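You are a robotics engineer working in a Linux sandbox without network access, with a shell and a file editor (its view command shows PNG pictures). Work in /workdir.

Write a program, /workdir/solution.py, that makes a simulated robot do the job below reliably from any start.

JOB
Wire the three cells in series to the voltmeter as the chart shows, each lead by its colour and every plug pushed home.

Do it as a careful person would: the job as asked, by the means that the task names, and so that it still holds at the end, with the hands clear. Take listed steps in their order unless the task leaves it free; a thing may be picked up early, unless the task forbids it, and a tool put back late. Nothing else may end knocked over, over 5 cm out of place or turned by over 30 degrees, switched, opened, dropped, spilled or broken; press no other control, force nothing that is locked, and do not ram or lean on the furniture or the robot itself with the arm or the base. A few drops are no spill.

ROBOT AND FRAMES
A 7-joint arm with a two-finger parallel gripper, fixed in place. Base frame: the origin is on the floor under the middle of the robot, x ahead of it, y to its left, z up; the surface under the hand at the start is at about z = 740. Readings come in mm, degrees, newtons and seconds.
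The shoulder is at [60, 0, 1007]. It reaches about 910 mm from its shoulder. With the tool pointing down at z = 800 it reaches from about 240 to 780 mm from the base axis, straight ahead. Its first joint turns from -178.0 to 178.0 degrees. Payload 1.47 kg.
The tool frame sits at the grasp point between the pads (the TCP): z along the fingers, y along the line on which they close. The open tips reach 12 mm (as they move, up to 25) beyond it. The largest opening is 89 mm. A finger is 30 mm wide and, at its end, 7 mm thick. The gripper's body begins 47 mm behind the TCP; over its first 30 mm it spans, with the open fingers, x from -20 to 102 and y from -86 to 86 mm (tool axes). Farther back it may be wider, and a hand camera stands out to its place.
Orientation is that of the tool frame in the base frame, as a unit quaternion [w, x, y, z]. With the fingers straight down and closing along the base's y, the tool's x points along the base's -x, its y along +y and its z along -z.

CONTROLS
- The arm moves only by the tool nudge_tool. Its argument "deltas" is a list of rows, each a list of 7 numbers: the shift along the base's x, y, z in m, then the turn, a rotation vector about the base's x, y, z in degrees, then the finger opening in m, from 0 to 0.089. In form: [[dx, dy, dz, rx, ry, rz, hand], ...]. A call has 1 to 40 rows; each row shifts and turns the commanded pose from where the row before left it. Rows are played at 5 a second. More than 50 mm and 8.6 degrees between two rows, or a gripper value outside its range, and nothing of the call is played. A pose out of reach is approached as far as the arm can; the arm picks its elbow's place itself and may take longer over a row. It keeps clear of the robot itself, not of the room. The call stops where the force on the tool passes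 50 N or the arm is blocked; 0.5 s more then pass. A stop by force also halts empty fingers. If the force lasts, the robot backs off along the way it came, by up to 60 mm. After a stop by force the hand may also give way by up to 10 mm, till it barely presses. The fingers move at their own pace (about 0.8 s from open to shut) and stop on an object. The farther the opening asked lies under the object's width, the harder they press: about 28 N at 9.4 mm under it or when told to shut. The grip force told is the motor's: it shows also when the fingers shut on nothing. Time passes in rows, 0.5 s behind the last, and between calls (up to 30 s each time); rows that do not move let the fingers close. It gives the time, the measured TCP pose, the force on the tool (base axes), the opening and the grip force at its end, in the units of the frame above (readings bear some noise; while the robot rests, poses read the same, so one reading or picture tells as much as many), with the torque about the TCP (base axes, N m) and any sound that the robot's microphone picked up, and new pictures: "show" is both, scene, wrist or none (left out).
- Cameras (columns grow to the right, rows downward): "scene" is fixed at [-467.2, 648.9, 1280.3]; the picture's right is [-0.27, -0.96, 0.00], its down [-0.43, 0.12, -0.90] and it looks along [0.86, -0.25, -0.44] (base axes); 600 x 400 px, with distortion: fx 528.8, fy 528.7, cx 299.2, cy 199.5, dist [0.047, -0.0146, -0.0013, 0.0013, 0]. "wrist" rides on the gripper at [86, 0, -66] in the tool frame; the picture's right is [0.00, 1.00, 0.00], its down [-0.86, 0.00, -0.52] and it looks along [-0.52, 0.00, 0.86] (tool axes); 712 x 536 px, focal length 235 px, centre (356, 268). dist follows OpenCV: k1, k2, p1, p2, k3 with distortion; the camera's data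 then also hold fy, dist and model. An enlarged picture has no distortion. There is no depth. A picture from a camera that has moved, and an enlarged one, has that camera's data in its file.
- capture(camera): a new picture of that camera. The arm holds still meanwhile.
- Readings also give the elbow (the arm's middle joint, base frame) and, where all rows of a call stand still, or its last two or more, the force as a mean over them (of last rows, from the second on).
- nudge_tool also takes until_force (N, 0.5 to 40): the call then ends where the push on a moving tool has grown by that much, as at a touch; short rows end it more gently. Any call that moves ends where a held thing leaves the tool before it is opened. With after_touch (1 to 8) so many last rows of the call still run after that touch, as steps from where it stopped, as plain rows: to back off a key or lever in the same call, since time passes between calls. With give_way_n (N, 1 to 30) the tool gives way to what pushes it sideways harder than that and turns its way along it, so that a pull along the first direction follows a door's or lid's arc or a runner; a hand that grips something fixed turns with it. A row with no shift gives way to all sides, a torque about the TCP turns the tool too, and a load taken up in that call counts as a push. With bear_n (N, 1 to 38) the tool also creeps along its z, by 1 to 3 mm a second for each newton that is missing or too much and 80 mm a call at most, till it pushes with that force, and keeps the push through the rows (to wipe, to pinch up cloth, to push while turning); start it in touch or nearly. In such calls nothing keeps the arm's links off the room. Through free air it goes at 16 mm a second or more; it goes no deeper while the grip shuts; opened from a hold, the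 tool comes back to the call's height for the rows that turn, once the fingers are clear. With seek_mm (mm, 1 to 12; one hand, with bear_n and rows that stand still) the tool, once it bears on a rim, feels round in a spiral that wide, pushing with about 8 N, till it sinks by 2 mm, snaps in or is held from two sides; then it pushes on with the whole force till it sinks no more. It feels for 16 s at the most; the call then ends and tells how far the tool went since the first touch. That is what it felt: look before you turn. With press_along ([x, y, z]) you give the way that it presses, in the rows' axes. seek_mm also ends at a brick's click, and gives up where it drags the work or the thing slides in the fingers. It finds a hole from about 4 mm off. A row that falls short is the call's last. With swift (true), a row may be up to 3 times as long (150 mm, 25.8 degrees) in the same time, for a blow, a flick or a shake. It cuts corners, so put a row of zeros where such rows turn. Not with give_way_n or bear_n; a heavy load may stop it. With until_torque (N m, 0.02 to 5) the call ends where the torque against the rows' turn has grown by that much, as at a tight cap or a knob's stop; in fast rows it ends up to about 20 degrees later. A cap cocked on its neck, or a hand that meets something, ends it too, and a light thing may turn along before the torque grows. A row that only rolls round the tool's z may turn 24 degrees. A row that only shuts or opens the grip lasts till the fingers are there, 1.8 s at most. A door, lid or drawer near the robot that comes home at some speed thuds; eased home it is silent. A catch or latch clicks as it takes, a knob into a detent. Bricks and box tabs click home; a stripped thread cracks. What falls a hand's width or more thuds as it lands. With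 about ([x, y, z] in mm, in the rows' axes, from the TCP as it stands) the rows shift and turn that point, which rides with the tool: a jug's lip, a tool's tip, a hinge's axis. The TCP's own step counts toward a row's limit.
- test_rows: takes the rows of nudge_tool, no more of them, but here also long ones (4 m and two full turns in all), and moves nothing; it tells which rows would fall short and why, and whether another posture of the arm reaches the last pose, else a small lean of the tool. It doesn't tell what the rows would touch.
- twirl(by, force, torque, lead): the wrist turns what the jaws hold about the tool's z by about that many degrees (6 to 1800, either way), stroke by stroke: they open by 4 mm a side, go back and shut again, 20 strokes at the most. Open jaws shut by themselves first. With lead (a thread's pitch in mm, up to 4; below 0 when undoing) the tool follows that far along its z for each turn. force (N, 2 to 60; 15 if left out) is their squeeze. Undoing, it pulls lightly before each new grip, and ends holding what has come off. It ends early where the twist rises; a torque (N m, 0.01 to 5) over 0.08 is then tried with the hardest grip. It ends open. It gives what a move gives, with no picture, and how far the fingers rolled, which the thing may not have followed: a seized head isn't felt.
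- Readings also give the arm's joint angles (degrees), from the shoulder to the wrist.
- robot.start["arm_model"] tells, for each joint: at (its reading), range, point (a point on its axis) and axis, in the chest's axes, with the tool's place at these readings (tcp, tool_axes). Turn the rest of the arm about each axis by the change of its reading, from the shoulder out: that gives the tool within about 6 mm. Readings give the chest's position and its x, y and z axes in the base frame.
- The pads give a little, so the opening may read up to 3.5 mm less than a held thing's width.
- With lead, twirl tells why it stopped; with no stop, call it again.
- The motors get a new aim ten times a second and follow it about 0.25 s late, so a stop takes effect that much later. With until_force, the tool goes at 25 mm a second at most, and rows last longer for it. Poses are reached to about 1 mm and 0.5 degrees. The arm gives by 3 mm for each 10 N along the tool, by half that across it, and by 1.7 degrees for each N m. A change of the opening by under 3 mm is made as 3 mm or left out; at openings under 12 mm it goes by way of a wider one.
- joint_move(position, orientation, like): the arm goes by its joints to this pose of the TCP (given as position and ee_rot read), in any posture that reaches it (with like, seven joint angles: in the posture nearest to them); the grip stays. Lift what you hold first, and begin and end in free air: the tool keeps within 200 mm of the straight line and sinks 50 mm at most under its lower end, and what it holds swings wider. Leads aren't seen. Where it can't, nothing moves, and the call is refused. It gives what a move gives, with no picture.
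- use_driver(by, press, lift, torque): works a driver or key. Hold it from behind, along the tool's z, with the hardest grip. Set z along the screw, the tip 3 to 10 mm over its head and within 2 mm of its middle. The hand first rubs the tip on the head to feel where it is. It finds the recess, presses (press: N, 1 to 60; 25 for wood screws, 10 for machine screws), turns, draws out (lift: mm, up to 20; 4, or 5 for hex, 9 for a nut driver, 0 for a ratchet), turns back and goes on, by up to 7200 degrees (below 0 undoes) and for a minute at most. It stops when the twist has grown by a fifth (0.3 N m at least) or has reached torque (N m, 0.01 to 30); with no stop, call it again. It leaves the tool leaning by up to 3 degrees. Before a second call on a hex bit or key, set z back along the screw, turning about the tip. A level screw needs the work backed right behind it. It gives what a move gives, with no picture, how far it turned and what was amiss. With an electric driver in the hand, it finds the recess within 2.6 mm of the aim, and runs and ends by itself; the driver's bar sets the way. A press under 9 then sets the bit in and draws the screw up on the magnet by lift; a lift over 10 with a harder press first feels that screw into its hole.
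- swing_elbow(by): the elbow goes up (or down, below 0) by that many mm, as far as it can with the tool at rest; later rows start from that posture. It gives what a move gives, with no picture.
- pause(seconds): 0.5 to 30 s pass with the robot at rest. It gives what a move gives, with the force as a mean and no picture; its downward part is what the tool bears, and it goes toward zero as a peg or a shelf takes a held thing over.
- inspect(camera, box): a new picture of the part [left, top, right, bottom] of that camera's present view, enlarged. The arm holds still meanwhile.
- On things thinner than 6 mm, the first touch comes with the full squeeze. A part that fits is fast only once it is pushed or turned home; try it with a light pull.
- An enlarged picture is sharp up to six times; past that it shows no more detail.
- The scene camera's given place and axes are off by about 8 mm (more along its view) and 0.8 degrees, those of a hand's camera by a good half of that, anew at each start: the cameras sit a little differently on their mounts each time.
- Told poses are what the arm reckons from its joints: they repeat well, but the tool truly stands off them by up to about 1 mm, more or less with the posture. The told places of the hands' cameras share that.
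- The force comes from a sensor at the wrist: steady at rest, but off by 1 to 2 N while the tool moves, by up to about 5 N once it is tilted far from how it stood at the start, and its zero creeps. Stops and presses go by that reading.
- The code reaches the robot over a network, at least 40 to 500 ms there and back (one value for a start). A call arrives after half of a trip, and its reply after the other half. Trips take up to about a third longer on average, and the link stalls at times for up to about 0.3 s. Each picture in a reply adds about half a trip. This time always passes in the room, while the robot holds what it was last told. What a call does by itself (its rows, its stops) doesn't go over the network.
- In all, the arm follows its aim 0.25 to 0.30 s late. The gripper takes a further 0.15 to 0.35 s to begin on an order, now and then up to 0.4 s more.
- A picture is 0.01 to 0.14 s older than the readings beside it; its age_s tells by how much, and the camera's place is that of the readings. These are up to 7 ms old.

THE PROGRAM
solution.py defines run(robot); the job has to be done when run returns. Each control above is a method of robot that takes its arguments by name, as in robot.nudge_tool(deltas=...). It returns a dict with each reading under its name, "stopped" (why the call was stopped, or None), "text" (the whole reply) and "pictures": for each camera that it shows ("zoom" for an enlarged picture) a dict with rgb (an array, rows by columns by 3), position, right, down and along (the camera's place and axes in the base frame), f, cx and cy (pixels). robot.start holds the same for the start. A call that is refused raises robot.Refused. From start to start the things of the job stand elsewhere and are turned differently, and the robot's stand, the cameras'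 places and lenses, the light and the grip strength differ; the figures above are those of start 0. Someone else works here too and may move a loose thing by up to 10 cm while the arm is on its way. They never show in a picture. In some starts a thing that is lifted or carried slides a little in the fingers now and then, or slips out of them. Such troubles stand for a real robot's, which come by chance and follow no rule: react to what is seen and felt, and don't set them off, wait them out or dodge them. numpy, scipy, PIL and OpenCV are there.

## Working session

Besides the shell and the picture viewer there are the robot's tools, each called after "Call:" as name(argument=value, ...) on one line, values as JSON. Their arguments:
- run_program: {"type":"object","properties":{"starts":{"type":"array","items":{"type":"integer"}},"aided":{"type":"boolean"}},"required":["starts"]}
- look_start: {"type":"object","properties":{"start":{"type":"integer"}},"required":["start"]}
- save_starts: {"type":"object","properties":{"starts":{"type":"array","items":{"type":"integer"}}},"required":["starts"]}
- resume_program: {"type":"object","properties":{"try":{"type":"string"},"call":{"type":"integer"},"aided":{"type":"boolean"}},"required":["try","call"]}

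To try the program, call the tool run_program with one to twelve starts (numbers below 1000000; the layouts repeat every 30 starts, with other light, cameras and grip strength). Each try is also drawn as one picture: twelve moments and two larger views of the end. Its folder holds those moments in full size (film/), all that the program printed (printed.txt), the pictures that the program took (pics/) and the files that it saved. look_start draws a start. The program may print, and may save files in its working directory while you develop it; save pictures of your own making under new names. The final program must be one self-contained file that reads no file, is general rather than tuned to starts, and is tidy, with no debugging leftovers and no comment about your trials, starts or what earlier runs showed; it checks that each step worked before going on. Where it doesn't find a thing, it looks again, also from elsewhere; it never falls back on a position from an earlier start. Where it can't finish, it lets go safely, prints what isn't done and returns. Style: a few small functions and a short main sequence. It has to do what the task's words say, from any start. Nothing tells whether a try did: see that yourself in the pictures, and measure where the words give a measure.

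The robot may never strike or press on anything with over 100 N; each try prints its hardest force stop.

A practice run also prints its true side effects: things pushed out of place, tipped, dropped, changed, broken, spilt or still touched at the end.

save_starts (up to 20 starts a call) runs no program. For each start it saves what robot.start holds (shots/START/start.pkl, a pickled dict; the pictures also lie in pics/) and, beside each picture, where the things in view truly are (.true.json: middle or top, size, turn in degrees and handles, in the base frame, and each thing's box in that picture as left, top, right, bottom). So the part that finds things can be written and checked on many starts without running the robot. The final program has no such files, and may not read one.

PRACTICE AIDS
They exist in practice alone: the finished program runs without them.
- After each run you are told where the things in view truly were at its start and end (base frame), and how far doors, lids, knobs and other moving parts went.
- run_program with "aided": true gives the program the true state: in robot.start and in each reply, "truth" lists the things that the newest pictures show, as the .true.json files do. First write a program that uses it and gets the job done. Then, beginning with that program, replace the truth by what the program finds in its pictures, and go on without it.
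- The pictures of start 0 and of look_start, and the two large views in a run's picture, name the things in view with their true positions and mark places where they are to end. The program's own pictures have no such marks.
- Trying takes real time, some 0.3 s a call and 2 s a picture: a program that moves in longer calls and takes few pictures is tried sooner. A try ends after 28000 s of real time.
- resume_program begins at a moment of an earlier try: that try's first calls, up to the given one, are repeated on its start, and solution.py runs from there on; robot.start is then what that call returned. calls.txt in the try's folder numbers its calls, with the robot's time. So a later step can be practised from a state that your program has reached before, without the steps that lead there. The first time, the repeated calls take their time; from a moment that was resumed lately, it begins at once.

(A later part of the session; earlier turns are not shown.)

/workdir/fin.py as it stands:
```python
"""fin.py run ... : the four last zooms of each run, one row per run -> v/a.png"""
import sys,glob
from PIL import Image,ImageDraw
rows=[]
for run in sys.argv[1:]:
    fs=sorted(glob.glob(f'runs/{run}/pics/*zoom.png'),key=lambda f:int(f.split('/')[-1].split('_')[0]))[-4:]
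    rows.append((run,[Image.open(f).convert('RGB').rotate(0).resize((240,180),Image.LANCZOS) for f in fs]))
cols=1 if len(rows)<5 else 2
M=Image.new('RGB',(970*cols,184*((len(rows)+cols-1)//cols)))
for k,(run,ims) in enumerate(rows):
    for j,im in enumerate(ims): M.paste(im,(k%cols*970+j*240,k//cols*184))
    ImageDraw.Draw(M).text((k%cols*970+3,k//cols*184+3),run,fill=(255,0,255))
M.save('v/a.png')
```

Call:
run_program(starts=[354,355,356,358,359,360,361,362,363,364,365,366])

```text
start 354: the program ran to its end; ended at 864 s after 278 calls; force stops 0; side effects: none; picture: runs/051_start354/film.png
truly, at the start (base frame, mm): yellow test lead middle [623.0, 137.0, 743.0]; yellow banana plug middle [612.0, 237.0, 747.0], turned -30.0 degrees; yellow banana plug middle [716.0, 178.0, 747.0], turned -30.0 degrees; blue test lead middle [224.0, 495.0, 743.0]; blue banana plug middle [257.0, 590.0, 747.0], turned -56.0 degrees; blue banana plug middle [325.0, 491.0, 747.0], turned -56.0 degrees; red test lead middle [442.0, 249.0, 743.0]; red banana plug middle [453.0, 349.0, 747.0], turned -43.0 degrees; red banana plug middle [541.0, 267.0, 747.0], turned -43.0 degrees; black test lead middle [435.0, 201.0, 742.0]; black banana plug middle [253.0, 507.0, 747.0], turned -37.0 degrees; black banana plug middle [778.0, 108.0, 747.0], turned -37.0 degrees
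truly, at the end (base frame, mm): yellow test lead middle [321.0, 447.0, 764.0]; yellow banana plug middle [345.0, 533.0, 786.0], turned -45.0 degrees; yellow banana plug middle [405.0, 472.0, 786.0], turned -45.0 degrees; blue test lead middle [419.0, 351.0, 762.0]; blue banana plug middle [444.0, 434.0, 786.0], turned -45.0 degrees; blue banana plug middle [504.0, 373.0, 786.0], turned -45.0 degrees; red test lead middle [523.0, 246.0, 764.0]; red banana plug middle [543.0, 335.0, 786.0], turned -45.0 degrees; red banana plug middle [614.0, 263.0, 786.0], turned -45.0 degrees; black test lead middle [397.0, 259.0, 750.0]; black banana plug middle [306.0, 571.0, 786.0], turned -45.0 degrees; black banana plug middle [652.0, 225.0, 786.0], turned -45.0 degrees
All eight plugs are home.

start 355: the program ran to its end; ended at 795 s after 264 calls; force stops 0; side effects: none; picture: runs/051_start355/film.png
truly, at the start (base frame, mm): yellow test lead middle [493.0, 154.0, 743.0]; yellow banana plug middle [457.0, 248.0, 747.0], turned -16.0 degrees; yellow banana plug middle [573.0, 216.0, 747.0], turned -16.0 degrees; blue test lead middle [272.0, 481.0, 743.0]; blue banana plug middle [304.0, 576.0, 747.0], turned -56.0 degrees; blue banana plug middle [372.0, 477.0, 747.0], turned -56.0 degrees; red test lead middle [502.0, 287.0, 743.0]; red banana plug middle [486.0, 386.0, 747.0], turned -27.0 degrees; red banana plug middle [593.0, 331.0, 747.0], turned -27.0 degrees; black test lead middle [418.0, 443.0, 744.0]; black banana plug middle [250.0, 712.0, 747.0], turned -50.0 degrees; black banana plug middle [677.0, 208.0, 747.0], turned -50.0 degrees
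truly, at the end (base frame, mm): yellow test lead middle [355.0, 484.0, 763.0]; yellow banana plug middle [380.0, 568.0, 786.0], turned -45.0 degrees; yellow banana plug middle [441.0, 507.0, 786.0], turned -45.0 degrees; blue test lead middle [456.0, 384.0, 763.0]; blue banana plug middle [479.0, 469.0, 786.0], turned -45.0 degrees; blue banana plug middle [540.0, 408.0, 786.0], turned -45.0 degrees; red test lead middle [558.0, 281.0, 763.0]; red banana plug middle [578.0, 370.0, 786.0], turned -45.0 degrees; red banana plug middle [649.0, 299.0, 786.0], turned -45.0 degrees; black test lead middle [423.0, 431.0, 752.0]; black banana plug middle [342.0, 606.0, 786.0], turned -45.0 degrees; black banana plug middle [688.0, 260.0, 786.0], turned -45.0 degrees
All eight plugs are home.

start 356: the program ran to its end; ended at 690 s after 266 calls; force stops 0; side effects: none; picture: runs/051_start356/film.png
truly, at the start (base frame, mm): yellow test lead middle [488.0, 167.0, 743.0]; yellow banana plug middle [501.0, 267.0, 747.0], turned -45.0 degrees; yellow banana plug middle [587.0, 182.0, 747.0], turned -45.0 degrees; blue test lead middle [130.0, 442.0, 744.0]; blue banana plug middle [180.0, 532.0, 747.0], turned -62.0 degrees; blue banana plug middle [224.0, 425.0, 747.0], turned -61.0 degrees; red test lead middle [283.0, 356.0, 743.0]; red banana plug middle [338.0, 440.0, 747.0], turned -70.0 degrees; red banana plug middle [380.0, 327.0, 747.0], turned -70.0 degrees; black test lead middle [238.0, 282.0, 743.0]; black banana plug middle [150.0, 626.0, 747.0], turned -52.0 degrees; black banana plug middle [543.0, 96.0, 747.0], turned -53.0 degrees
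truly, at the end (base frame, mm): yellow test lead middle [250.0, 449.0, 762.0]; yellow banana plug middle [274.0, 533.0, 786.0], turned -45.0 degrees; yellow banana plug middle [335.0, 472.0, 786.0], turned -45.0 degrees; blue test lead middle [349.0, 348.0, 763.0]; blue banana plug middle [373.0, 434.0, 786.0], turned -45.0 degrees; blue banana plug middle [434.0, 373.0, 786.0], turned -45.0 degrees; red test lead middle [454.0, 244.0, 764.0]; red banana plug middle [472.0, 335.0, 786.0], turned -45.0 degrees; red banana plug middle [543.0, 263.0, 786.0], turned -45.0 degrees; black test lead middle [304.0, 287.0, 751.0]; black banana plug middle [236.0, 571.0, 786.0], turned -45.0 degrees; black banana plug middle [581.0, 225.0, 786.0], turned -45.0 degrees
All eight plugs are home.

start 358: the program ran to its end; ended at 770 s after 303 calls; force stops 0; side effects: none; picture: runs/051_start358/film.png
truly, at the start (base frame, mm): yellow test lead middle [487.0, 95.0, 745.0]; yellow banana plug middle [489.0, 196.0, 747.0], turned -38.0 degrees; yellow banana plug middle [584.0, 121.0, 747.0], turned -38.0 degrees; blue test lead middle [232.0, 324.0, 746.0]; blue banana plug middle [242.0, 423.0, 747.0], turned -42.0 degrees; blue banana plug middle [331.0, 344.0, 747.0], turned -42.0 degrees; red test lead middle [488.0, 191.0, 743.0]; red banana plug middle [484.0, 291.0, 747.0], turned -34.0 degrees; red banana plug middle [583.0, 224.0, 747.0], turned -34.0 degrees; black test lead middle [313.0, 280.0, 742.0]; black banana plug middle [653.0, 173.0, 747.0], turned -40.0 degrees
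truly, at the end (base frame, mm): yellow test lead middle [355.0, 413.0, 763.0]; yellow banana plug middle [379.0, 497.0, 786.0], turned -45.0 degrees; yellow banana plug middle [441.0, 437.0, 786.0], turned -45.0 degrees; blue test lead middle [455.0, 312.0, 765.0]; blue banana plug middle [479.0, 398.0, 786.0], turned -45.0 degrees; blue banana plug middle [540.0, 338.0, 786.0], turned -45.0 degrees; red test lead middle [558.0, 211.0, 764.0]; red banana plug middle [578.0, 299.0, 786.0], turned -45.0 degrees; red banana plug middle [649.0, 228.0, 786.0], turned -45.0 degrees; black test lead middle [365.0, 234.0, 748.0]; black banana plug middle [342.0, 536.0, 786.0], turned -45.0 degrees; black banana plug middle [688.0, 190.0, 786.0], turned -45.0 degrees; wiring chart middle [717.0, 511.0, 873.0], turned -54.0 degrees
All eight plugs are home.

start 359: the program ran to its end; ended at 829 s after 261 calls; force stops 0; side effects: none; picture: runs/051_start359/film.png
truly, at the start (base frame, mm): yellow test lead middle [425.0, 196.0, 743.0]; yellow banana plug middle [440.0, 296.0, 747.0], turned -45.0 degrees; yellow banana plug middle [525.0, 211.0, 747.0], turned -45.0 degrees; blue test lead middle [161.0, 475.0, 743.0]; blue banana plug middle [175.0, 574.0, 747.0], turned -45.0 degrees; blue banana plug middle [260.0, 489.0, 747.0], turned -45.0 degrees; red test lead middle [264.0, 297.0, 746.0]; red banana plug middle [284.0, 392.0, 747.0], turned -50.0 degrees; red banana plug middle [364.0, 311.0, 747.0], turned -47.0 degrees; black test lead middle [290.0, 284.0, 742.0]; black banana plug middle [167.0, 618.0, 747.0], turned -48.0 degrees; black banana plug middle [612.0, 130.0, 747.0], turned -48.0 degrees; wiring chart middle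 [540.0, 632.0, 873.0], turned -43.0 degrees
truly, at the end (base frame, mm): yellow test lead middle [251.0, 447.0, 763.0]; yellow banana plug middle [274.0, 533.0, 786.0], turned -45.0 degrees; yellow banana plug middle [335.0, 472.0, 786.0], turned -45.0 degrees; blue test lead middle [348.0, 349.0, 765.0]; blue banana plug middle [373.0, 434.0, 786.0], turned -45.0 degrees; blue banana plug middle [434.0, 373.0, 786.0], turned -45.0 degrees; red test lead middle [454.0, 244.0, 765.0]; red banana plug middle [472.0, 335.0, 786.0], turned -45.0 degrees; red banana plug middle [543.0, 263.0, 786.0], turned -45.0 degrees; black test lead middle [293.0, 278.0, 751.0]; black banana plug middle [236.0, 571.0, 786.0], turned -45.0 degrees; black banana plug middle [582.0, 225.0, 786.0], turned -45.0 degrees
All eight plugs are home.

start 360: the program ran to its end; ended at 722 s after 259 calls; force stops 0; side effects: none; picture: runs/051_start360/film.png
truly, at the start (base frame, mm): yellow test lead middle [314.0, 209.0, 743.0]; yellow banana plug middle [346.0, 304.0, 747.0], turned -55.0 degrees; yellow banana plug middle [414.0, 205.0, 747.0], turned -55.0 degrees; blue test lead middle [273.0, 392.0, 743.0]; blue banana plug middle [245.0, 488.0, 747.0], turned -20.0 degrees; blue banana plug middle [357.0, 446.0, 747.0], turned -20.0 degrees; red test lead middle [381.0, 344.0, 743.0]; red banana plug middle [414.0, 438.0, 747.0], turned -56.0 degrees; red banana plug middle [482.0, 339.0, 747.0], turned -56.0 degrees; black test lead middle [300.0, 319.0, 742.0]; black banana plug middle [188.0, 657.0, 747.0], turned -50.0 degrees; black banana plug middle [616.0, 154.0, 747.0], turned -50.0 degrees
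truly, at the end (base frame, mm): yellow test lead middle [249.0, 520.0, 763.0]; yellow banana plug middle [274.0, 604.0, 786.0], turned -45.0 degrees; yellow banana plug middle [335.0, 543.0, 786.0], turned -45.0 degrees; blue test lead middle [349.0, 419.0, 764.0]; blue banana plug middle [373.0, 505.0, 786.0], turned -45.0 degrees; blue banana plug middle [434.0, 444.0, 786.0], turned -45.0 degrees; red test lead middle [453.0, 315.0, 765.0]; red banana plug middle [472.0, 405.0, 786.0], turned -45.0 degrees; red banana plug middle [543.0, 334.0, 786.0], turned -45.0 degrees; black test lead middle [293.0, 331.0, 750.0]; black banana plug middle [236.0, 642.0, 786.0], turned -45.0 degrees; black banana plug middle [582.0, 296.0, 786.0], turned -45.0 degrees
All eight plugs are home.

start 361: the program ran to its end; ended at 707 s after 257 calls; force stops 0; side effects: none; picture: runs/051_start361/film.png
truly, at the start (base frame, mm): yellow test lead middle [453.0, 289.0, 744.0]; yellow banana plug middle [472.0, 388.0, 747.0], turned -46.0 degrees; yellow banana plug middle [552.0, 301.0, 747.0], turned -47.0 degrees; blue test lead middle [228.0, 487.0, 743.0]; blue banana plug middle [273.0, 575.0, 747.0], turned -65.0 degrees; blue banana plug middle [328.0, 470.0, 747.0], turned -64.0 degrees; red test lead middle [485.0, 274.0, 743.0]; red banana plug middle [503.0, 373.0, 747.0], turned -47.0 degrees; red banana plug middle [585.0, 286.0, 747.0], turned -46.0 degrees; black test lead middle [398.0, 297.0, 742.0]; black banana plug middle [253.0, 615.0, 747.0], turned -44.0 degrees; black banana plug middle [730.0, 161.0, 747.0], turned -46.0 degrees
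truly, at the end (base frame, mm): yellow test lead middle [356.0, 485.0, 762.0]; yellow banana plug middle [380.0, 568.0, 786.0], turned -45.0 degrees; yellow banana plug middle [441.0, 507.0, 786.0], turned -45.0 degrees; blue test lead middle [456.0, 383.0, 763.0]; blue banana plug middle [479.0, 469.0, 786.0], turned -46.0 degrees; blue banana plug middle [540.0, 408.0, 786.0], turned -45.0 degrees; red test lead middle [560.0, 279.0, 765.0]; red banana plug middle [578.0, 370.0, 786.0], turned -45.0 degrees; red banana plug middle [650.0, 299.0, 786.0], turned -45.0 degrees; black test lead middle [399.0, 307.0, 751.0]; black banana plug middle [342.0, 606.0, 786.0], turned -45.0 degrees; black banana plug middle [688.0, 260.0, 786.0], turned -45.0 degrees; wiring chart middle [719.0, 570.0, 873.0], turned -42.0 degrees
All eight plugs are home.

start 362: the program ran to its end; ended at 927 s after 313 calls; force stops 0; side effects: none; picture: runs/051_start362/film.png
truly, at the start (base frame, mm): yellow test lead middle [505.0, 128.0, 744.0]; yellow banana plug middle [495.0, 228.0, 747.0], turned -31.0 degrees; yellow banana plug middle [598.0, 167.0, 747.0], turned -31.0 degrees; blue test lead middle [413.0, 354.0, 744.0]; blue banana plug middle [401.0, 452.0, 747.0], turned -32.0 degrees; blue banana plug middle [510.0, 393.0, 747.0], turned -33.0 degrees; red test lead middle [438.0, 297.0, 746.0]; red banana plug middle [418.0, 395.0, 748.0], turned -25.0 degrees; red banana plug middle [527.0, 345.0, 747.0], turned -26.0 degrees; black test lead middle [440.0, 290.0, 742.0]; black banana plug middle [353.0, 636.0, 747.0], turned -54.0 degrees; black banana plug middle [745.0, 106.0, 747.0], turned -53.0 degrees
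truly, at the end (base frame, mm): yellow test lead middle [392.0, 449.0, 762.0]; yellow banana plug middle [415.0, 533.0, 786.0], turned -45.0 degrees; yellow banana plug middle [476.0, 472.0, 786.0], turned -45.0 degrees; blue test lead middle [489.0, 348.0, 767.0]; blue banana plug middle [514.0, 434.0, 786.0], turned -45.0 degrees; blue banana plug middle [575.0, 373.0, 786.0], turned -45.0 degrees; red test lead middle [594.0, 247.0, 763.0]; red banana plug middle [613.0, 335.0, 786.0], turned -45.0 degrees; red banana plug middle [685.0, 263.0, 786.0], turned -45.0 degrees; black test lead middle [431.0, 274.0, 751.0]; black banana plug middle [377.0, 571.0, 786.0], turned -45.0 degrees; black banana plug middle [723.0, 225.0, 786.0], turned -45.0 degrees; wiring chart middle [723.0, 553.0, 873.0], turned -40.0 degrees
All eight plugs are home.

start 363: the program ran to its end; ended at 957 s after 349 calls; force stops 0; side effects: none; picture: runs/051_start363/film.png
truly, at the start (base frame, mm): yellow test lead middle [524.0, 95.0, 743.0]; yellow banana plug middle [488.0, 189.0, 747.0], turned -16.0 degrees; yellow banana plug middle [604.0, 157.0, 747.0], turned -16.0 degrees; blue test lead middle [286.0, 275.0, 744.0]; blue banana plug middle [286.0, 375.0, 747.0], turned -37.0 degrees; blue banana plug middle [382.0, 303.0, 747.0], turned -37.0 degrees; red test lead middle [369.0, 282.0, 743.0]; red banana plug middle [424.0, 367.0, 747.0], turned -69.0 degrees; red banana plug middle [466.0, 254.0, 747.0], turned -70.0 degrees; black test lead middle [433.0, 328.0, 742.0]; black banana plug middle [244.0, 631.0, 747.0], turned -36.0 degrees
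truly, at the end (base frame, mm): yellow test lead middle [321.0, 447.0, 763.0]; yellow banana plug middle [345.0, 533.0, 786.0], turned -45.0 degrees; yellow banana plug middle [405.0, 472.0, 786.0], turned -45.0 degrees; blue test lead middle [425.0, 346.0, 762.0]; blue banana plug middle [444.0, 434.0, 786.0], turned -45.0 degrees; blue banana plug middle [505.0, 373.0, 786.0], turned -45.0 degrees; red test lead middle [520.0, 249.0, 764.0]; red banana plug middle [543.0, 335.0, 786.0], turned -45.0 degrees; red banana plug middle [614.0, 263.0, 786.0], turned -41.0 degrees; black test lead middle [412.0, 318.0, 751.0]; black banana plug middle [306.0, 571.0, 786.0], turned -45.0 degrees; black banana plug middle [652.0, 225.0, 786.0], turned -45.0 degrees
All eight plugs are home.

start 364: the program ran to its end; ended at 704 s after 257 calls; force stops 0; side effects: none; picture: runs/051_start364/film.png
truly, at the start (base frame, mm): yellow test lead middle [454.0, 168.0, 743.0]; yellow banana plug middle [465.0, 268.0, 747.0], turned -43.0 degrees; yellow banana plug middle [553.0, 186.0, 747.0], turned -43.0 degrees; blue test lead middle [313.0, 347.0, 743.0]; blue banana plug middle [328.0, 446.0, 747.0], turned -45.0 degrees; blue banana plug middle [413.0, 361.0, 747.0], turned -46.0 degrees; red test lead middle [448.0, 339.0, 743.0]; red banana plug middle [456.0, 432.0, 747.0], turned -37.0 degrees; red banana plug middle [552.0, 360.0, 747.0], turned -37.0 degrees; black test lead middle [471.0, 227.0, 742.0]; black banana plug middle [274.0, 523.0, 747.0], turned -31.0 degrees; black banana plug middle [822.0, 154.0, 747.0], turned -34.0 degrees
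truly, at the end (base frame, mm): yellow test lead middle [355.0, 485.0, 763.0]; yellow banana plug middle [380.0, 568.0, 786.0], turned -45.0 degrees; yellow banana plug middle [441.0, 507.0, 786.0], turned -45.0 degrees; blue test lead middle [455.0, 383.0, 764.0]; blue banana plug middle [479.0, 469.0, 786.0], turned -45.0 degrees; blue banana plug middle [540.0, 408.0, 786.0], turned -45.0 degrees; red test lead middle [553.0, 289.0, 764.0]; red banana plug middle [578.0, 370.0, 786.0], turned -45.0 degrees; red banana plug middle [649.0, 299.0, 786.0], turned -45.0 degrees; black test lead middle [424.0, 275.0, 750.0]; black banana plug middle [342.0, 606.0, 786.0], turned -45.0 degrees; black banana plug middle [688.0, 261.0, 786.0], turned -45.0 degrees; wiring chart middle [703.0, 600.0, 873.0], turned -47.0 degrees
All eight plugs are home.

start 365: the program ran to its end; ended at 802 s after 302 calls; force stops 0; side effects: none; picture: runs/051_start365/film.png
truly, at the start (base frame, mm): yellow test lead middle [510.0, 271.0, 745.0]; yellow banana plug middle [564.0, 355.0, 747.0], turned -71.0 degrees; yellow banana plug middle [607.0, 243.0, 747.0], turned -69.0 degrees; blue test lead middle [174.0, 541.0, 743.0]; blue banana plug middle [229.0, 625.0, 747.0], turned -68.0 degrees; blue banana plug middle [270.0, 516.0, 747.0], turned -69.0 degrees; red test lead middle [417.0, 378.0, 743.0]; red banana plug middle [432.0, 477.0, 747.0], turned -45.0 degrees; red banana plug middle [517.0, 392.0, 747.0], turned -45.0 degrees; black test lead middle [406.0, 389.0, 744.0]; black banana plug middle [282.0, 739.0, 747.0], turned -32.0 degrees; black banana plug middle [734.0, 278.0, 747.0], turned -39.0 degrees
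truly, at the end (base frame, mm): yellow test lead middle [322.0, 518.0, 763.0]; yellow banana plug middle [345.0, 604.0, 786.0], turned -45.0 degrees; yellow banana plug middle [405.0, 543.0, 786.0], turned -45.0 degrees; blue test lead middle [420.0, 419.0, 763.0]; blue banana plug middle [443.0, 504.0, 786.0], turned -45.0 degrees; blue banana plug middle [505.0, 444.0, 786.0], turned -45.0 degrees; red test lead middle [523.0, 317.0, 763.0]; red banana plug middle [543.0, 405.0, 786.0], turned -45.0 degrees; red banana plug middle [614.0, 334.0, 786.0], turned -45.0 degrees; black test lead middle [355.0, 365.0, 751.0]; black banana plug middle [306.0, 642.0, 786.0], turned -46.0 degrees; black banana plug middle [652.0, 296.0, 786.0], turned -45.0 degrees; wiring chart middle [643.0, 621.0, 873.0], turned -44.0 degrees
All eight plugs are home.

start 366: the program ran to its end; ended at 770 s after 276 calls; force stops 0; side effects: none; picture: runs/051_start366/film.png
truly, at the start (base frame, mm): yellow test lead middle [591.0, 80.0, 744.0]; yellow banana plug middle [557.0, 174.0, 747.0], turned -19.0 degrees; yellow banana plug middle [673.0, 140.0, 747.0], turned -17.0 degrees; blue test lead middle [244.0, 369.0, 746.0]; blue banana plug middle [262.0, 467.0, 747.0], turned -48.0 degrees; blue banana plug middle [346.0, 381.0, 747.0], turned -48.0 degrees; red test lead middle [349.0, 350.0, 743.0]; red banana plug middle [413.0, 427.0, 747.0], turned -76.0 degrees; red banana plug middle [442.0, 310.0, 747.0], turned -76.0 degrees; black test lead middle [417.0, 256.0, 742.0]; black banana plug middle [231.0, 559.0, 747.0], turned -36.0 degrees; black banana plug middle [760.0, 164.0, 747.0], turned -37.0 degrees
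truly, at the end (base frame, mm): yellow test lead middle [356.0, 414.0, 762.0]; yellow banana plug middle [380.0, 497.0, 786.0], turned -45.0 degrees; yellow banana plug middle [441.0, 437.0, 786.0], turned -45.0 degrees; blue test lead middle [455.0, 313.0, 765.0]; blue banana plug middle [479.0, 398.0, 786.0], turned -45.0 degrees; blue banana plug middle [540.0, 338.0, 786.0], turned -45.0 degrees; red test lead middle [560.0, 209.0, 763.0]; red banana plug middle [578.0, 299.0, 786.0], turned -45.0 degrees; red banana plug middle [649.0, 228.0, 786.0], turned -45.0 degrees; black test lead middle [404.0, 263.0, 751.0]; black banana plug middle [342.0, 536.0, 786.0], turned -45.0 degrees; black banana plug middle [688.0, 190.0, 786.0], turned -45.0 degrees
All eight plugs are home.
```

```bash
cd /workdir && python3 fin.py $(ls runs | grep ^051_) && python3 -c "
from PIL import Image
i=Image.open('v/a.png'); i.resize((i.width*3//4,i.height*3//4),Image.LANCZOS).save('v/a.png')"
```

```text
(no output)
```

View /workdir/v/a.png

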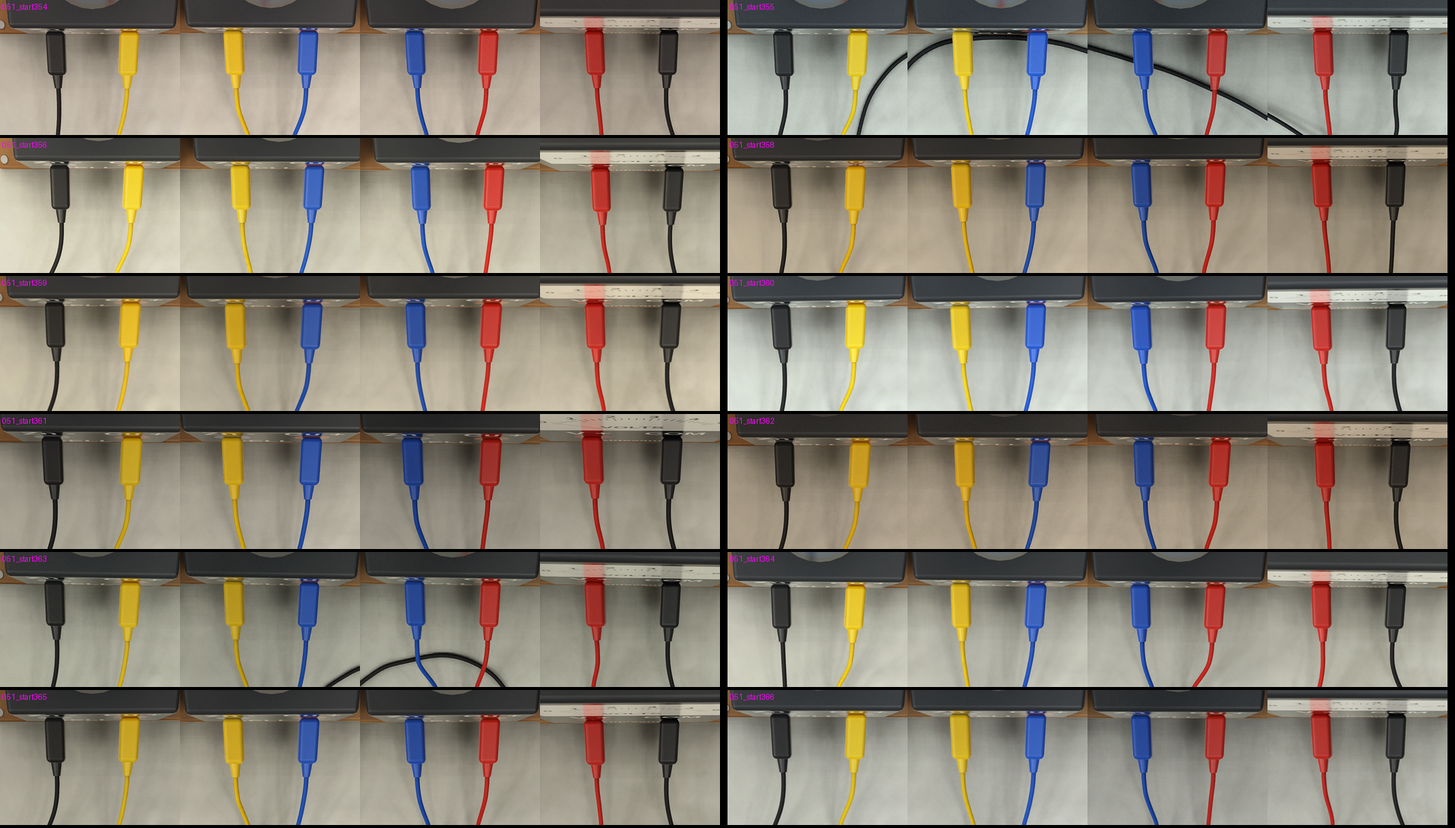

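Call:
run_program(starts=[367,428,369,370,371,372,373,374,375,376,377,469])

```text
start 367: the program ran to its end; ended at 679 s after 258 calls; force stops 0; side effects: none; picture: runs/052_start367/film.png
truly, at the start (base frame, mm): yellow test lead middle [447.0, 179.0, 743.0]; yellow banana plug middle [411.0, 274.0, 747.0], turned -17.0 degrees; yellow banana plug middle [526.0, 240.0, 747.0], turned -15.0 degrees; blue test lead middle [241.0, 532.0, 743.0]; blue banana plug middle [268.0, 629.0, 747.0], turned -53.0 degrees; blue banana plug middle [341.0, 534.0, 747.0], turned -53.0 degrees; red test lead middle [390.0, 378.0, 743.0]; red banana plug middle [448.0, 460.0, 747.0], turned -72.0 degrees; red banana plug middle [486.0, 346.0, 747.0], turned -72.0 degrees; black test lead middle [321.0, 306.0, 736.0]; black banana plug middle [231.0, 658.0, 747.0], turned -52.0 degrees; black banana plug middle [633.0, 135.0, 747.0], turned -56.0 degrees
truly, at the end (base frame, mm): yellow test lead middle [320.0, 520.0, 762.0]; yellow banana plug middle [345.0, 604.0, 786.0], turned -45.0 degrees; yellow banana plug middle [405.0, 543.0, 786.0], turned -45.0 degrees; blue test lead middle [418.0, 420.0, 765.0]; blue banana plug middle [444.0, 505.0, 786.0], turned -45.0 degrees; blue banana plug middle [504.0, 444.0, 786.0], turned -45.0 degrees; red test lead middle [524.0, 315.0, 765.0]; red banana plug middle [543.0, 405.0, 786.0], turned -45.0 degrees; red banana plug middle [614.0, 334.0, 786.0], turned -45.0 degrees; black test lead middle [338.0, 331.0, 747.0]; black banana plug middle [306.0, 642.0, 786.0], turned -45.0 degrees; black banana plug middle [652.0, 296.0, 786.0], turned -45.0 degrees
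All eight plugs are home.

start 428: the program ran to its end; ended at 1066 s after 375 calls; force stops 0; side effects: none; picture: runs/052_start428/film.png
truly, at the start (base frame, mm): yellow test lead middle [510.0, 69.0, 743.0]; yellow banana plug middle [479.0, 165.0, 747.0], turned -18.0 degrees; yellow banana plug middle [593.0, 127.0, 747.0], turned -18.0 degrees; blue test lead middle [192.0, 334.0, 743.0]; blue banana plug middle [230.0, 427.0, 747.0], turned -58.0 degrees; blue banana plug middle [293.0, 325.0, 747.0], turned -58.0 degrees; red test lead middle [275.0, 312.0, 743.0]; red banana plug middle [340.0, 388.0, 747.0], turned -77.0 degrees; red banana plug middle [367.0, 271.0, 747.0], turned -77.0 degrees; black test lead middle [492.0, 229.0, 743.0]; black banana plug middle [281.0, 490.0, 747.0], turned -41.0 degrees; black banana plug middle [780.0, 59.0, 747.0], turned -41.0 degrees
truly, at the end (base frame, mm): yellow test lead middle [322.0, 377.0, 762.0]; yellow banana plug middle [345.0, 462.0, 786.0], turned -45.0 degrees; yellow banana plug middle [405.0, 401.0, 786.0], turned -45.0 degrees; blue test lead middle [423.0, 270.0, 787.0]; blue banana plug middle [505.0, 302.0, 786.0], turned 135.0 degrees; blue banana plug middle [444.0, 363.0, 786.0], turned -45.0 degrees; red test lead middle [523.0, 176.0, 762.0]; red banana plug middle [543.0, 264.0, 786.0], turned -45.0 degrees; red banana plug middle [614.0, 193.0, 786.0], turned -45.0 degrees; black test lead middle [408.0, 222.0, 751.0]; black banana plug middle [306.0, 500.0, 786.0], turned -45.0 degrees; black banana plug middle [652.0, 154.0, 786.0], turned -45.0 degrees; wiring chart middle [656.0, 476.0, 873.0], turned -44.0 degrees
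All eight plugs are home.

start 369: the program ran to its end; ended at 706 s after 276 calls; force stops 0; side effects: none; picture: runs/052_start369/film.png
truly, at the start (base frame, mm): yellow test lead middle [421.0, 189.0, 743.0]; yellow banana plug middle [486.0, 266.0, 747.0], turned -77.0 degrees; yellow banana plug middle [513.0, 149.0, 747.0], turned -77.0 degrees; blue test lead middle [151.0, 532.0, 743.0]; blue banana plug middle [185.0, 635.0, 747.0], turned -60.0 degrees; blue banana plug middle [244.0, 531.0, 747.0], turned -60.0 degrees; red test lead middle [268.0, 294.0, 744.0]; red banana plug middle [324.0, 379.0, 747.0], turned -70.0 degrees; red banana plug middle [364.0, 266.0, 747.0], turned -70.0 degrees; black test lead middle [280.0, 265.0, 743.0]; black banana plug middle [119.0, 583.0, 747.0], turned -41.0 degrees; black banana plug middle [620.0, 153.0, 747.0], turned -41.0 degrees
truly, at the end (base frame, mm): yellow test lead middle [250.0, 449.0, 762.0]; yellow banana plug middle [274.0, 533.0, 786.0], turned -45.0 degrees; yellow banana plug middle [335.0, 472.0, 786.0], turned -45.0 degrees; blue test lead middle [359.0, 339.0, 765.0]; blue banana plug middle [373.0, 434.0, 786.0], turned -45.0 degrees; blue banana plug middle [434.0, 373.0, 786.0], turned -45.0 degrees; red test lead middle [453.0, 244.0, 765.0]; red banana plug middle [472.0, 335.0, 786.0], turned -45.0 degrees; red banana plug middle [543.0, 263.0, 786.0], turned -45.0 degrees; black test lead middle [319.0, 305.0, 751.0]; black banana plug middle [236.0, 571.0, 786.0], turned -45.0 degrees; black banana plug middle [582.0, 225.0, 786.0], turned -45.0 degrees; wiring chart middle [614.0, 566.0, 873.0], turned -46.0 degrees
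All eight plugs are home.

start 370: the program ran to its end; ended at 846 s after 287 calls; force stops 0; side effects: none; picture: runs/052_start370/film.png
truly, at the start (base frame, mm): yellow test lead middle [400.0, 199.0, 743.0]; yellow banana plug middle [462.0, 278.0, 747.0], turned -75.0 degrees; yellow banana plug middle [494.0, 162.0, 747.0], turned -75.0 degrees; blue test lead middle [262.0, 369.0, 744.0]; blue banana plug middle [271.0, 469.0, 747.0], turned -42.0 degrees; blue banana plug middle [360.0, 388.0, 747.0], turned -42.0 degrees; red test lead middle [274.0, 320.0, 743.0]; red banana plug middle [316.0, 411.0, 747.0], turned -61.0 degrees; red banana plug middle [375.0, 306.0, 747.0], turned -61.0 degrees; black test lead middle [251.0, 290.0, 742.0]; black banana plug middle [92.0, 608.0, 747.0], turned -41.0 degrees; black banana plug middle [587.0, 171.0, 747.0], turned -41.0 degrees; wiring chart middle [545.0, 642.0, 873.0], turned -43.0 degrees
truly, at the end (base frame, mm): yellow test lead middle [250.0, 449.0, 762.0]; yellow banana plug middle [274.0, 533.0, 786.0], turned -45.0 degrees; yellow banana plug middle [335.0, 472.0, 786.0], turned -45.0 degrees; blue test lead middle [347.0, 349.0, 766.0]; blue banana plug middle [373.0, 434.0, 786.0], turned -45.0 degrees; blue banana plug middle [434.0, 373.0, 786.0], turned -45.0 degrees; red test lead middle [453.0, 247.0, 763.0]; red banana plug middle [472.0, 335.0, 786.0], turned -45.0 degrees; red banana plug middle [543.0, 263.0, 786.0], turned -45.0 degrees; black test lead middle [272.0, 283.0, 751.0]; black banana plug middle [236.0, 571.0, 786.0], turned -45.0 degrees; black banana plug middle [582.0, 225.0, 786.0], turned -45.0 degrees
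All eight plugs are home.

start 371: the program ran to its end; ended at 773 s after 273 calls; force stops 0; side effects: none; picture: runs/052_start371/film.png
truly, at the start (base frame, mm): yellow test lead middle [621.0, 158.0, 743.0]; yellow banana plug middle [640.0, 257.0, 747.0], turned -48.0 degrees; yellow banana plug middle [721.0, 168.0, 747.0], turned -48.0 degrees; blue test lead middle [267.0, 442.0, 743.0]; blue banana plug middle [305.0, 535.0, 747.0], turned -59.0 degrees; blue banana plug middle [368.0, 433.0, 747.0], turned -59.0 degrees; red test lead middle [389.0, 414.0, 743.0]; red banana plug middle [411.0, 512.0, 747.0], turned -49.0 degrees; red banana plug middle [489.0, 421.0, 747.0], turned -49.0 degrees; black test lead middle [454.0, 292.0, 742.0]; black banana plug middle [352.0, 633.0, 747.0], turned -51.0 degrees; black banana plug middle [765.0, 119.0, 747.0], turned -51.0 degrees
truly, at the end (base frame, mm): yellow test lead middle [391.0, 448.0, 764.0]; yellow banana plug middle [415.0, 533.0, 786.0], turned -45.0 degrees; yellow banana plug middle [476.0, 472.0, 786.0], turned -45.0 degrees; blue test lead middle [489.0, 348.0, 766.0]; blue banana plug middle [514.0, 434.0, 786.0], turned -45.0 degrees; blue banana plug middle [575.0, 373.0, 786.0], turned -45.0 degrees; red test lead middle [594.0, 246.0, 764.0]; red banana plug middle [613.0, 335.0, 786.0], turned -45.0 degrees; red banana plug middle [685.0, 263.0, 786.0], turned -45.0 degrees; black test lead middle [437.0, 274.0, 751.0]; black banana plug middle [377.0, 571.0, 786.0], turned -45.0 degrees; black banana plug middle [723.0, 225.0, 786.0], turned -45.0 degrees
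All eight plugs are home.

start 372: the program ran to its end; ended at 695 s after 266 calls; force stops 0; side effects: none; picture: runs/052_start372/film.png
truly, at the start (base frame, mm): yellow test lead middle [476.0, 115.0, 743.0]; yellow banana plug middle [510.0, 210.0, 747.0], turned -56.0 degrees; yellow banana plug middle [576.0, 110.0, 747.0], turned -56.0 degrees; blue test lead middle [232.0, 461.0, 743.0]; blue banana plug middle [293.0, 541.0, 747.0], turned -74.0 degrees; blue banana plug middle [326.0, 425.0, 747.0], turned -74.0 degrees; red test lead middle [498.0, 213.0, 743.0]; red banana plug middle [515.0, 312.0, 747.0], turned -46.0 degrees; red banana plug middle [598.0, 226.0, 747.0], turned -46.0 degrees; black test lead middle [311.0, 257.0, 742.0]; black banana plug middle [216.0, 600.0, 747.0], turned -52.0 degrees; black banana plug middle [619.0, 77.0, 747.0], turned -52.0 degrees
truly, at the end (base frame, mm): yellow test lead middle [355.0, 414.0, 763.0]; yellow banana plug middle [380.0, 497.0, 786.0], turned -45.0 degrees; yellow banana plug middle [441.0, 437.0, 786.0], turned -45.0 degrees; blue test lead middle [455.0, 313.0, 765.0]; blue banana plug middle [479.0, 398.0, 786.0], turned -45.0 degrees; blue banana plug middle [540.0, 338.0, 786.0], turned -45.0 degrees; red test lead middle [558.0, 211.0, 764.0]; red banana plug middle [578.0, 299.0, 786.0], turned -45.0 degrees; red banana plug middle [649.0, 228.0, 786.0], turned -45.0 degrees; black test lead middle [367.0, 223.0, 751.0]; black banana plug middle [342.0, 536.0, 786.0], turned -45.0 degrees; black banana plug middle [688.0, 190.0, 786.0], turned -79.0 degrees
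All eight plugs are home.

start 373: the program ran to its end; ended at 733 s after 278 calls; force stops 0; side effects: none; picture: runs/052_start373/film.png
truly, at the start (base frame, mm): yellow test lead middle [458.0, 121.0, 743.0]; yellow banana plug middle [481.0, 215.0, 747.0], turned -54.0 degrees; yellow banana plug middle [564.0, 126.0, 747.0], turned -54.0 degrees; blue test lead middle [191.0, 447.0, 743.0]; blue banana plug middle [199.0, 547.0, 747.0], turned -41.0 degrees; blue banana plug middle [290.0, 469.0, 747.0], turned -41.0 degrees; red test lead middle [332.0, 263.0, 743.0]; red banana plug middle [299.0, 361.0, 747.0], turned -14.0 degrees; red banana plug middle [401.0, 322.0, 747.0], turned -8.0 degrees; black test lead middle [268.0, 254.0, 742.0]; black banana plug middle [158.0, 604.0, 747.0], turned -47.0 degrees; black banana plug middle [597.0, 113.0, 747.0], turned -54.0 degrees; wiring chart middle [545.0, 599.0, 873.0], turned -39.0 degrees
truly, at the end (base frame, mm): yellow test lead middle [284.0, 414.0, 762.0]; yellow banana plug middle [309.0, 497.0, 786.0], turned -45.0 degrees; yellow banana plug middle [370.0, 436.0, 786.0], turned -45.0 degrees; blue test lead middle [385.0, 312.0, 763.0]; blue banana plug middle [408.0, 398.0, 786.0], turned -45.0 degrees; blue banana plug middle [469.0, 337.0, 786.0], turned -45.0 degrees; red test lead middle [489.0, 208.0, 764.0]; red banana plug middle [507.0, 299.0, 786.0], turned -45.0 degrees; red banana plug middle [579.0, 228.0, 786.0], turned -45.0 degrees; black test lead middle [296.0, 230.0, 747.0]; black banana plug middle [271.0, 536.0, 786.0], turned -45.0 degrees; black banana plug middle [617.0, 190.0, 786.0], turned -45.0 degrees
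All eight plugs are home.

start 374: the program ran to its end; ended at 841 s after 302 calls; force stops 0; side effects: none; picture: runs/052_start374/film.png
truly, at the start (base frame, mm): yellow test lead middle [472.0, 275.0, 744.0]; yellow banana plug middle [453.0, 374.0, 747.0], turned -26.0 degrees; yellow banana plug middle [561.0, 321.0, 747.0], turned -26.0 degrees; blue test lead middle [237.0, 457.0, 743.0]; blue banana plug middle [261.0, 555.0, 747.0], turned -50.0 degrees; blue banana plug middle [338.0, 463.0, 747.0], turned -50.0 degrees; red test lead middle [429.0, 360.0, 743.0]; red banana plug middle [442.0, 460.0, 747.0], turned -44.0 degrees; red banana plug middle [528.0, 376.0, 747.0], turned -44.0 degrees; black test lead middle [421.0, 369.0, 744.0]; black banana plug middle [339.0, 714.0, 747.0], turned -48.0 degrees; black banana plug middle [782.0, 225.0, 747.0], turned -48.0 degrees
truly, at the end (base frame, mm): yellow test lead middle [355.0, 485.0, 763.0]; yellow banana plug middle [380.0, 568.0, 786.0], turned -45.0 degrees; yellow banana plug middle [441.0, 507.0, 786.0], turned -45.0 degrees; blue test lead middle [456.0, 383.0, 763.0]; blue banana plug middle [479.0, 469.0, 786.0], turned -45.0 degrees; blue banana plug middle [540.0, 408.0, 786.0], turned -45.0 degrees; red test lead middle [558.0, 282.0, 762.0]; red banana plug middle [578.0, 370.0, 786.0], turned -45.0 degrees; red banana plug middle [649.0, 299.0, 786.0], turned -45.0 degrees; black test lead middle [344.0, 318.0, 746.0]; black banana plug middle [342.0, 606.0, 786.0], turned -45.0 degrees; black banana plug middle [688.0, 261.0, 786.0], turned -45.0 degrees
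All eight plugs are home.

start 375: the program ran to its end; ended at 798 s after 288 calls; force stops 0; side effects: none; picture: runs/052_start375/film.png
truly, at the start (base frame, mm): yellow test lead middle [532.0, 130.0, 743.0]; yellow banana plug middle [606.0, 199.0, 747.0], turned -84.0 degrees; yellow banana plug middle [619.0, 79.0, 747.0], turned -84.0 degrees; blue test lead middle [282.0, 325.0, 746.0]; blue banana plug middle [327.0, 417.0, 747.0], turned -61.0 degrees; blue banana plug middle [379.0, 310.0, 747.0], turned -61.0 degrees; red test lead middle [504.0, 282.0, 743.0]; red banana plug middle [481.0, 380.0, 747.0], turned -23.0 degrees; red banana plug middle [592.0, 332.0, 747.0], turned -23.0 degrees; black test lead middle [413.0, 188.0, 742.0]; black banana plug middle [281.0, 519.0, 747.0], turned -46.0 degrees; black banana plug middle [737.0, 43.0, 747.0], turned -46.0 degrees
truly, at the end (base frame, mm): yellow test lead middle [429.0, 412.0, 762.0]; yellow banana plug middle [451.0, 497.0, 786.0], turned -45.0 degrees; yellow banana plug middle [512.0, 437.0, 786.0], turned -45.0 degrees; blue test lead middle [525.0, 315.0, 763.0]; blue banana plug middle [550.0, 398.0, 786.0], turned -45.0 degrees; blue banana plug middle [610.0, 338.0, 786.0], turned -45.0 degrees; red test lead middle [629.0, 211.0, 763.0]; red banana plug middle [649.0, 299.0, 786.0], turned -45.0 degrees; red banana plug middle [720.0, 228.0, 786.0], turned -45.0 degrees; black test lead middle [442.0, 221.0, 747.0]; black banana plug middle [413.0, 536.0, 786.0], turned -45.0 degrees; black banana plug middle [758.0, 190.0, 786.0], turned -45.0 degrees
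All eight plugs are home.

start 376: the program ran to its end; ended at 668 s after 255 calls; force stops 0; side effects: none; picture: runs/052_start376/film.png
truly, at the start (base frame, mm): yellow test lead middle [481.0, 191.0, 746.0]; yellow banana plug middle [540.0, 275.0, 747.0], turned -70.0 degrees; yellow banana plug middle [574.0, 163.0, 747.0], turned -68.0 degrees; blue test lead middle [269.0, 452.0, 744.0]; blue banana plug middle [234.0, 545.0, 747.0], turned -17.0 degrees; blue banana plug middle [350.0, 514.0, 747.0], turned -17.0 degrees; red test lead middle [391.0, 322.0, 745.0]; red banana plug middle [353.0, 415.0, 747.0], turned -15.0 degrees; red banana plug middle [469.0, 384.0, 747.0], turned -14.0 degrees; black test lead middle [382.0, 343.0, 742.0]; black banana plug middle [290.0, 687.0, 747.0], turned -53.0 degrees; black banana plug middle [686.0, 159.0, 747.0], turned -53.0 degrees
truly, at the end (base frame, mm): yellow test lead middle [357.0, 483.0, 762.0]; yellow banana plug middle [380.0, 568.0, 786.0], turned -46.0 degrees; yellow banana plug middle [441.0, 507.0, 786.0], turned -45.0 degrees; blue test lead middle [455.0, 384.0, 763.0]; blue banana plug middle [479.0, 469.0, 786.0], turned -45.0 degrees; blue banana plug middle [540.0, 408.0, 786.0], turned -45.0 degrees; red test lead middle [559.0, 279.0, 765.0]; red banana plug middle [578.0, 370.0, 786.0], turned -45.0 degrees; red banana plug middle [649.0, 299.0, 786.0], turned -45.0 degrees; black test lead middle [388.0, 325.0, 751.0]; black banana plug middle [342.0, 606.0, 786.0], turned -45.0 degrees; black banana plug middle [688.0, 260.0, 786.0], turned -45.0 degrees
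All eight plugs are home.

start 377: the program ran to its end; ended at 748 s after 268 calls; force stops 0; side effects: none; picture: runs/052_start377/film.png
truly, at the start (base frame, mm): yellow test lead middle [380.0, 239.0, 743.0]; yellow banana plug middle [360.0, 340.0, 747.0], turned -23.0 degrees; yellow banana plug middle [466.0, 285.0, 747.0], turned -21.0 degrees; blue test lead middle [183.0, 399.0, 746.0]; blue banana plug middle [204.0, 498.0, 747.0], turned -48.0 degrees; blue banana plug middle [283.0, 408.0, 747.0], turned -47.0 degrees; red test lead middle [310.0, 405.0, 743.0]; red banana plug middle [277.0, 500.0, 747.0], turned -18.0 degrees; red banana plug middle [392.0, 463.0, 747.0], turned -18.0 degrees; black test lead middle [291.0, 291.0, 742.0]; black banana plug middle [166.0, 628.0, 747.0], turned -46.0 degrees; black banana plug middle [619.0, 148.0, 747.0], turned -47.0 degrees
truly, at the end (base frame, mm): yellow test lead middle [287.0, 483.0, 761.0]; yellow banana plug middle [370.0, 507.0, 786.0], turned -45.0 degrees; blue test lead middle [383.0, 384.0, 765.0]; blue banana plug middle [408.0, 469.0, 786.0], turned -45.0 degrees; blue banana plug middle [469.0, 408.0, 786.0], turned -45.0 degrees; red test lead middle [488.0, 282.0, 763.0]; red banana plug middle [507.0, 370.0, 786.0], turned -45.0 degrees; red banana plug middle [579.0, 299.0, 786.0], turned -45.0 degrees; black test lead middle [305.0, 293.0, 748.0]; black banana plug middle [617.0, 260.0, 786.0], turned -45.0 degrees; wiring chart middle [635.0, 581.0, 873.0], turned -49.0 degrees
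All eight plugs are home.

start 469: the program ran to its end; ended at 756 s after 258 calls; force stops 0; side effects: none; picture: runs/052_start469/film.png
truly, at the start (base frame, mm): yellow test lead middle [462.0, 235.0, 743.0]; yellow banana plug middle [489.0, 332.0, 747.0], turned -52.0 degrees; yellow banana plug middle [563.0, 237.0, 747.0], turned -52.0 degrees; blue test lead middle [251.0, 369.0, 744.0]; blue banana plug middle [265.0, 469.0, 747.0], turned -42.0 degrees; blue banana plug middle [349.0, 386.0, 747.0], turned -42.0 degrees; red test lead middle [354.0, 262.0, 743.0]; red banana plug middle [402.0, 344.0, 747.0], turned -71.0 degrees; red banana plug middle [457.0, 237.0, 747.0], turned -70.0 degrees; black test lead middle [380.0, 216.0, 743.0]; black banana plug middle [245.0, 543.0, 747.0], turned -43.0 degrees; black banana plug middle [714.0, 78.0, 747.0], turned -46.0 degrees
truly, at the end (base frame, mm): yellow test lead middle [356.0, 414.0, 762.0]; yellow banana plug middle [380.0, 497.0, 786.0], turned -45.0 degrees; yellow banana plug middle [441.0, 437.0, 786.0], turned -45.0 degrees; blue test lead middle [454.0, 314.0, 764.0]; blue banana plug middle [479.0, 398.0, 786.0], turned -45.0 degrees; blue banana plug middle [540.0, 338.0, 786.0], turned -45.0 degrees; red test lead middle [558.0, 211.0, 765.0]; red banana plug middle [578.0, 299.0, 786.0], turned -45.0 degrees; red banana plug middle [650.0, 228.0, 786.0], turned -45.0 degrees; black test lead middle [410.0, 279.0, 751.0]; black banana plug middle [342.0, 536.0, 786.0], turned -45.0 degrees; black banana plug middle [688.0, 190.0, 786.0], turned -45.0 degrees; wiring chart middle [730.0, 500.0, 873.0], turned -39.0 degrees
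All eight plugs are home.
```

```bash
cd /workdir && python3 fin.py $(ls runs | grep ^052_) && python3 -c "
from PIL import Image
i=Image.open('v/a.png'); i.resize((i.width*3//4,i.height*3//4),Image.LANCZOS).save('v/b.png')"; ls runs/052_start428/film | tail -4
```

```text
08_555s.png
09_692s.png
10_973s.png
11_1066s.png
```

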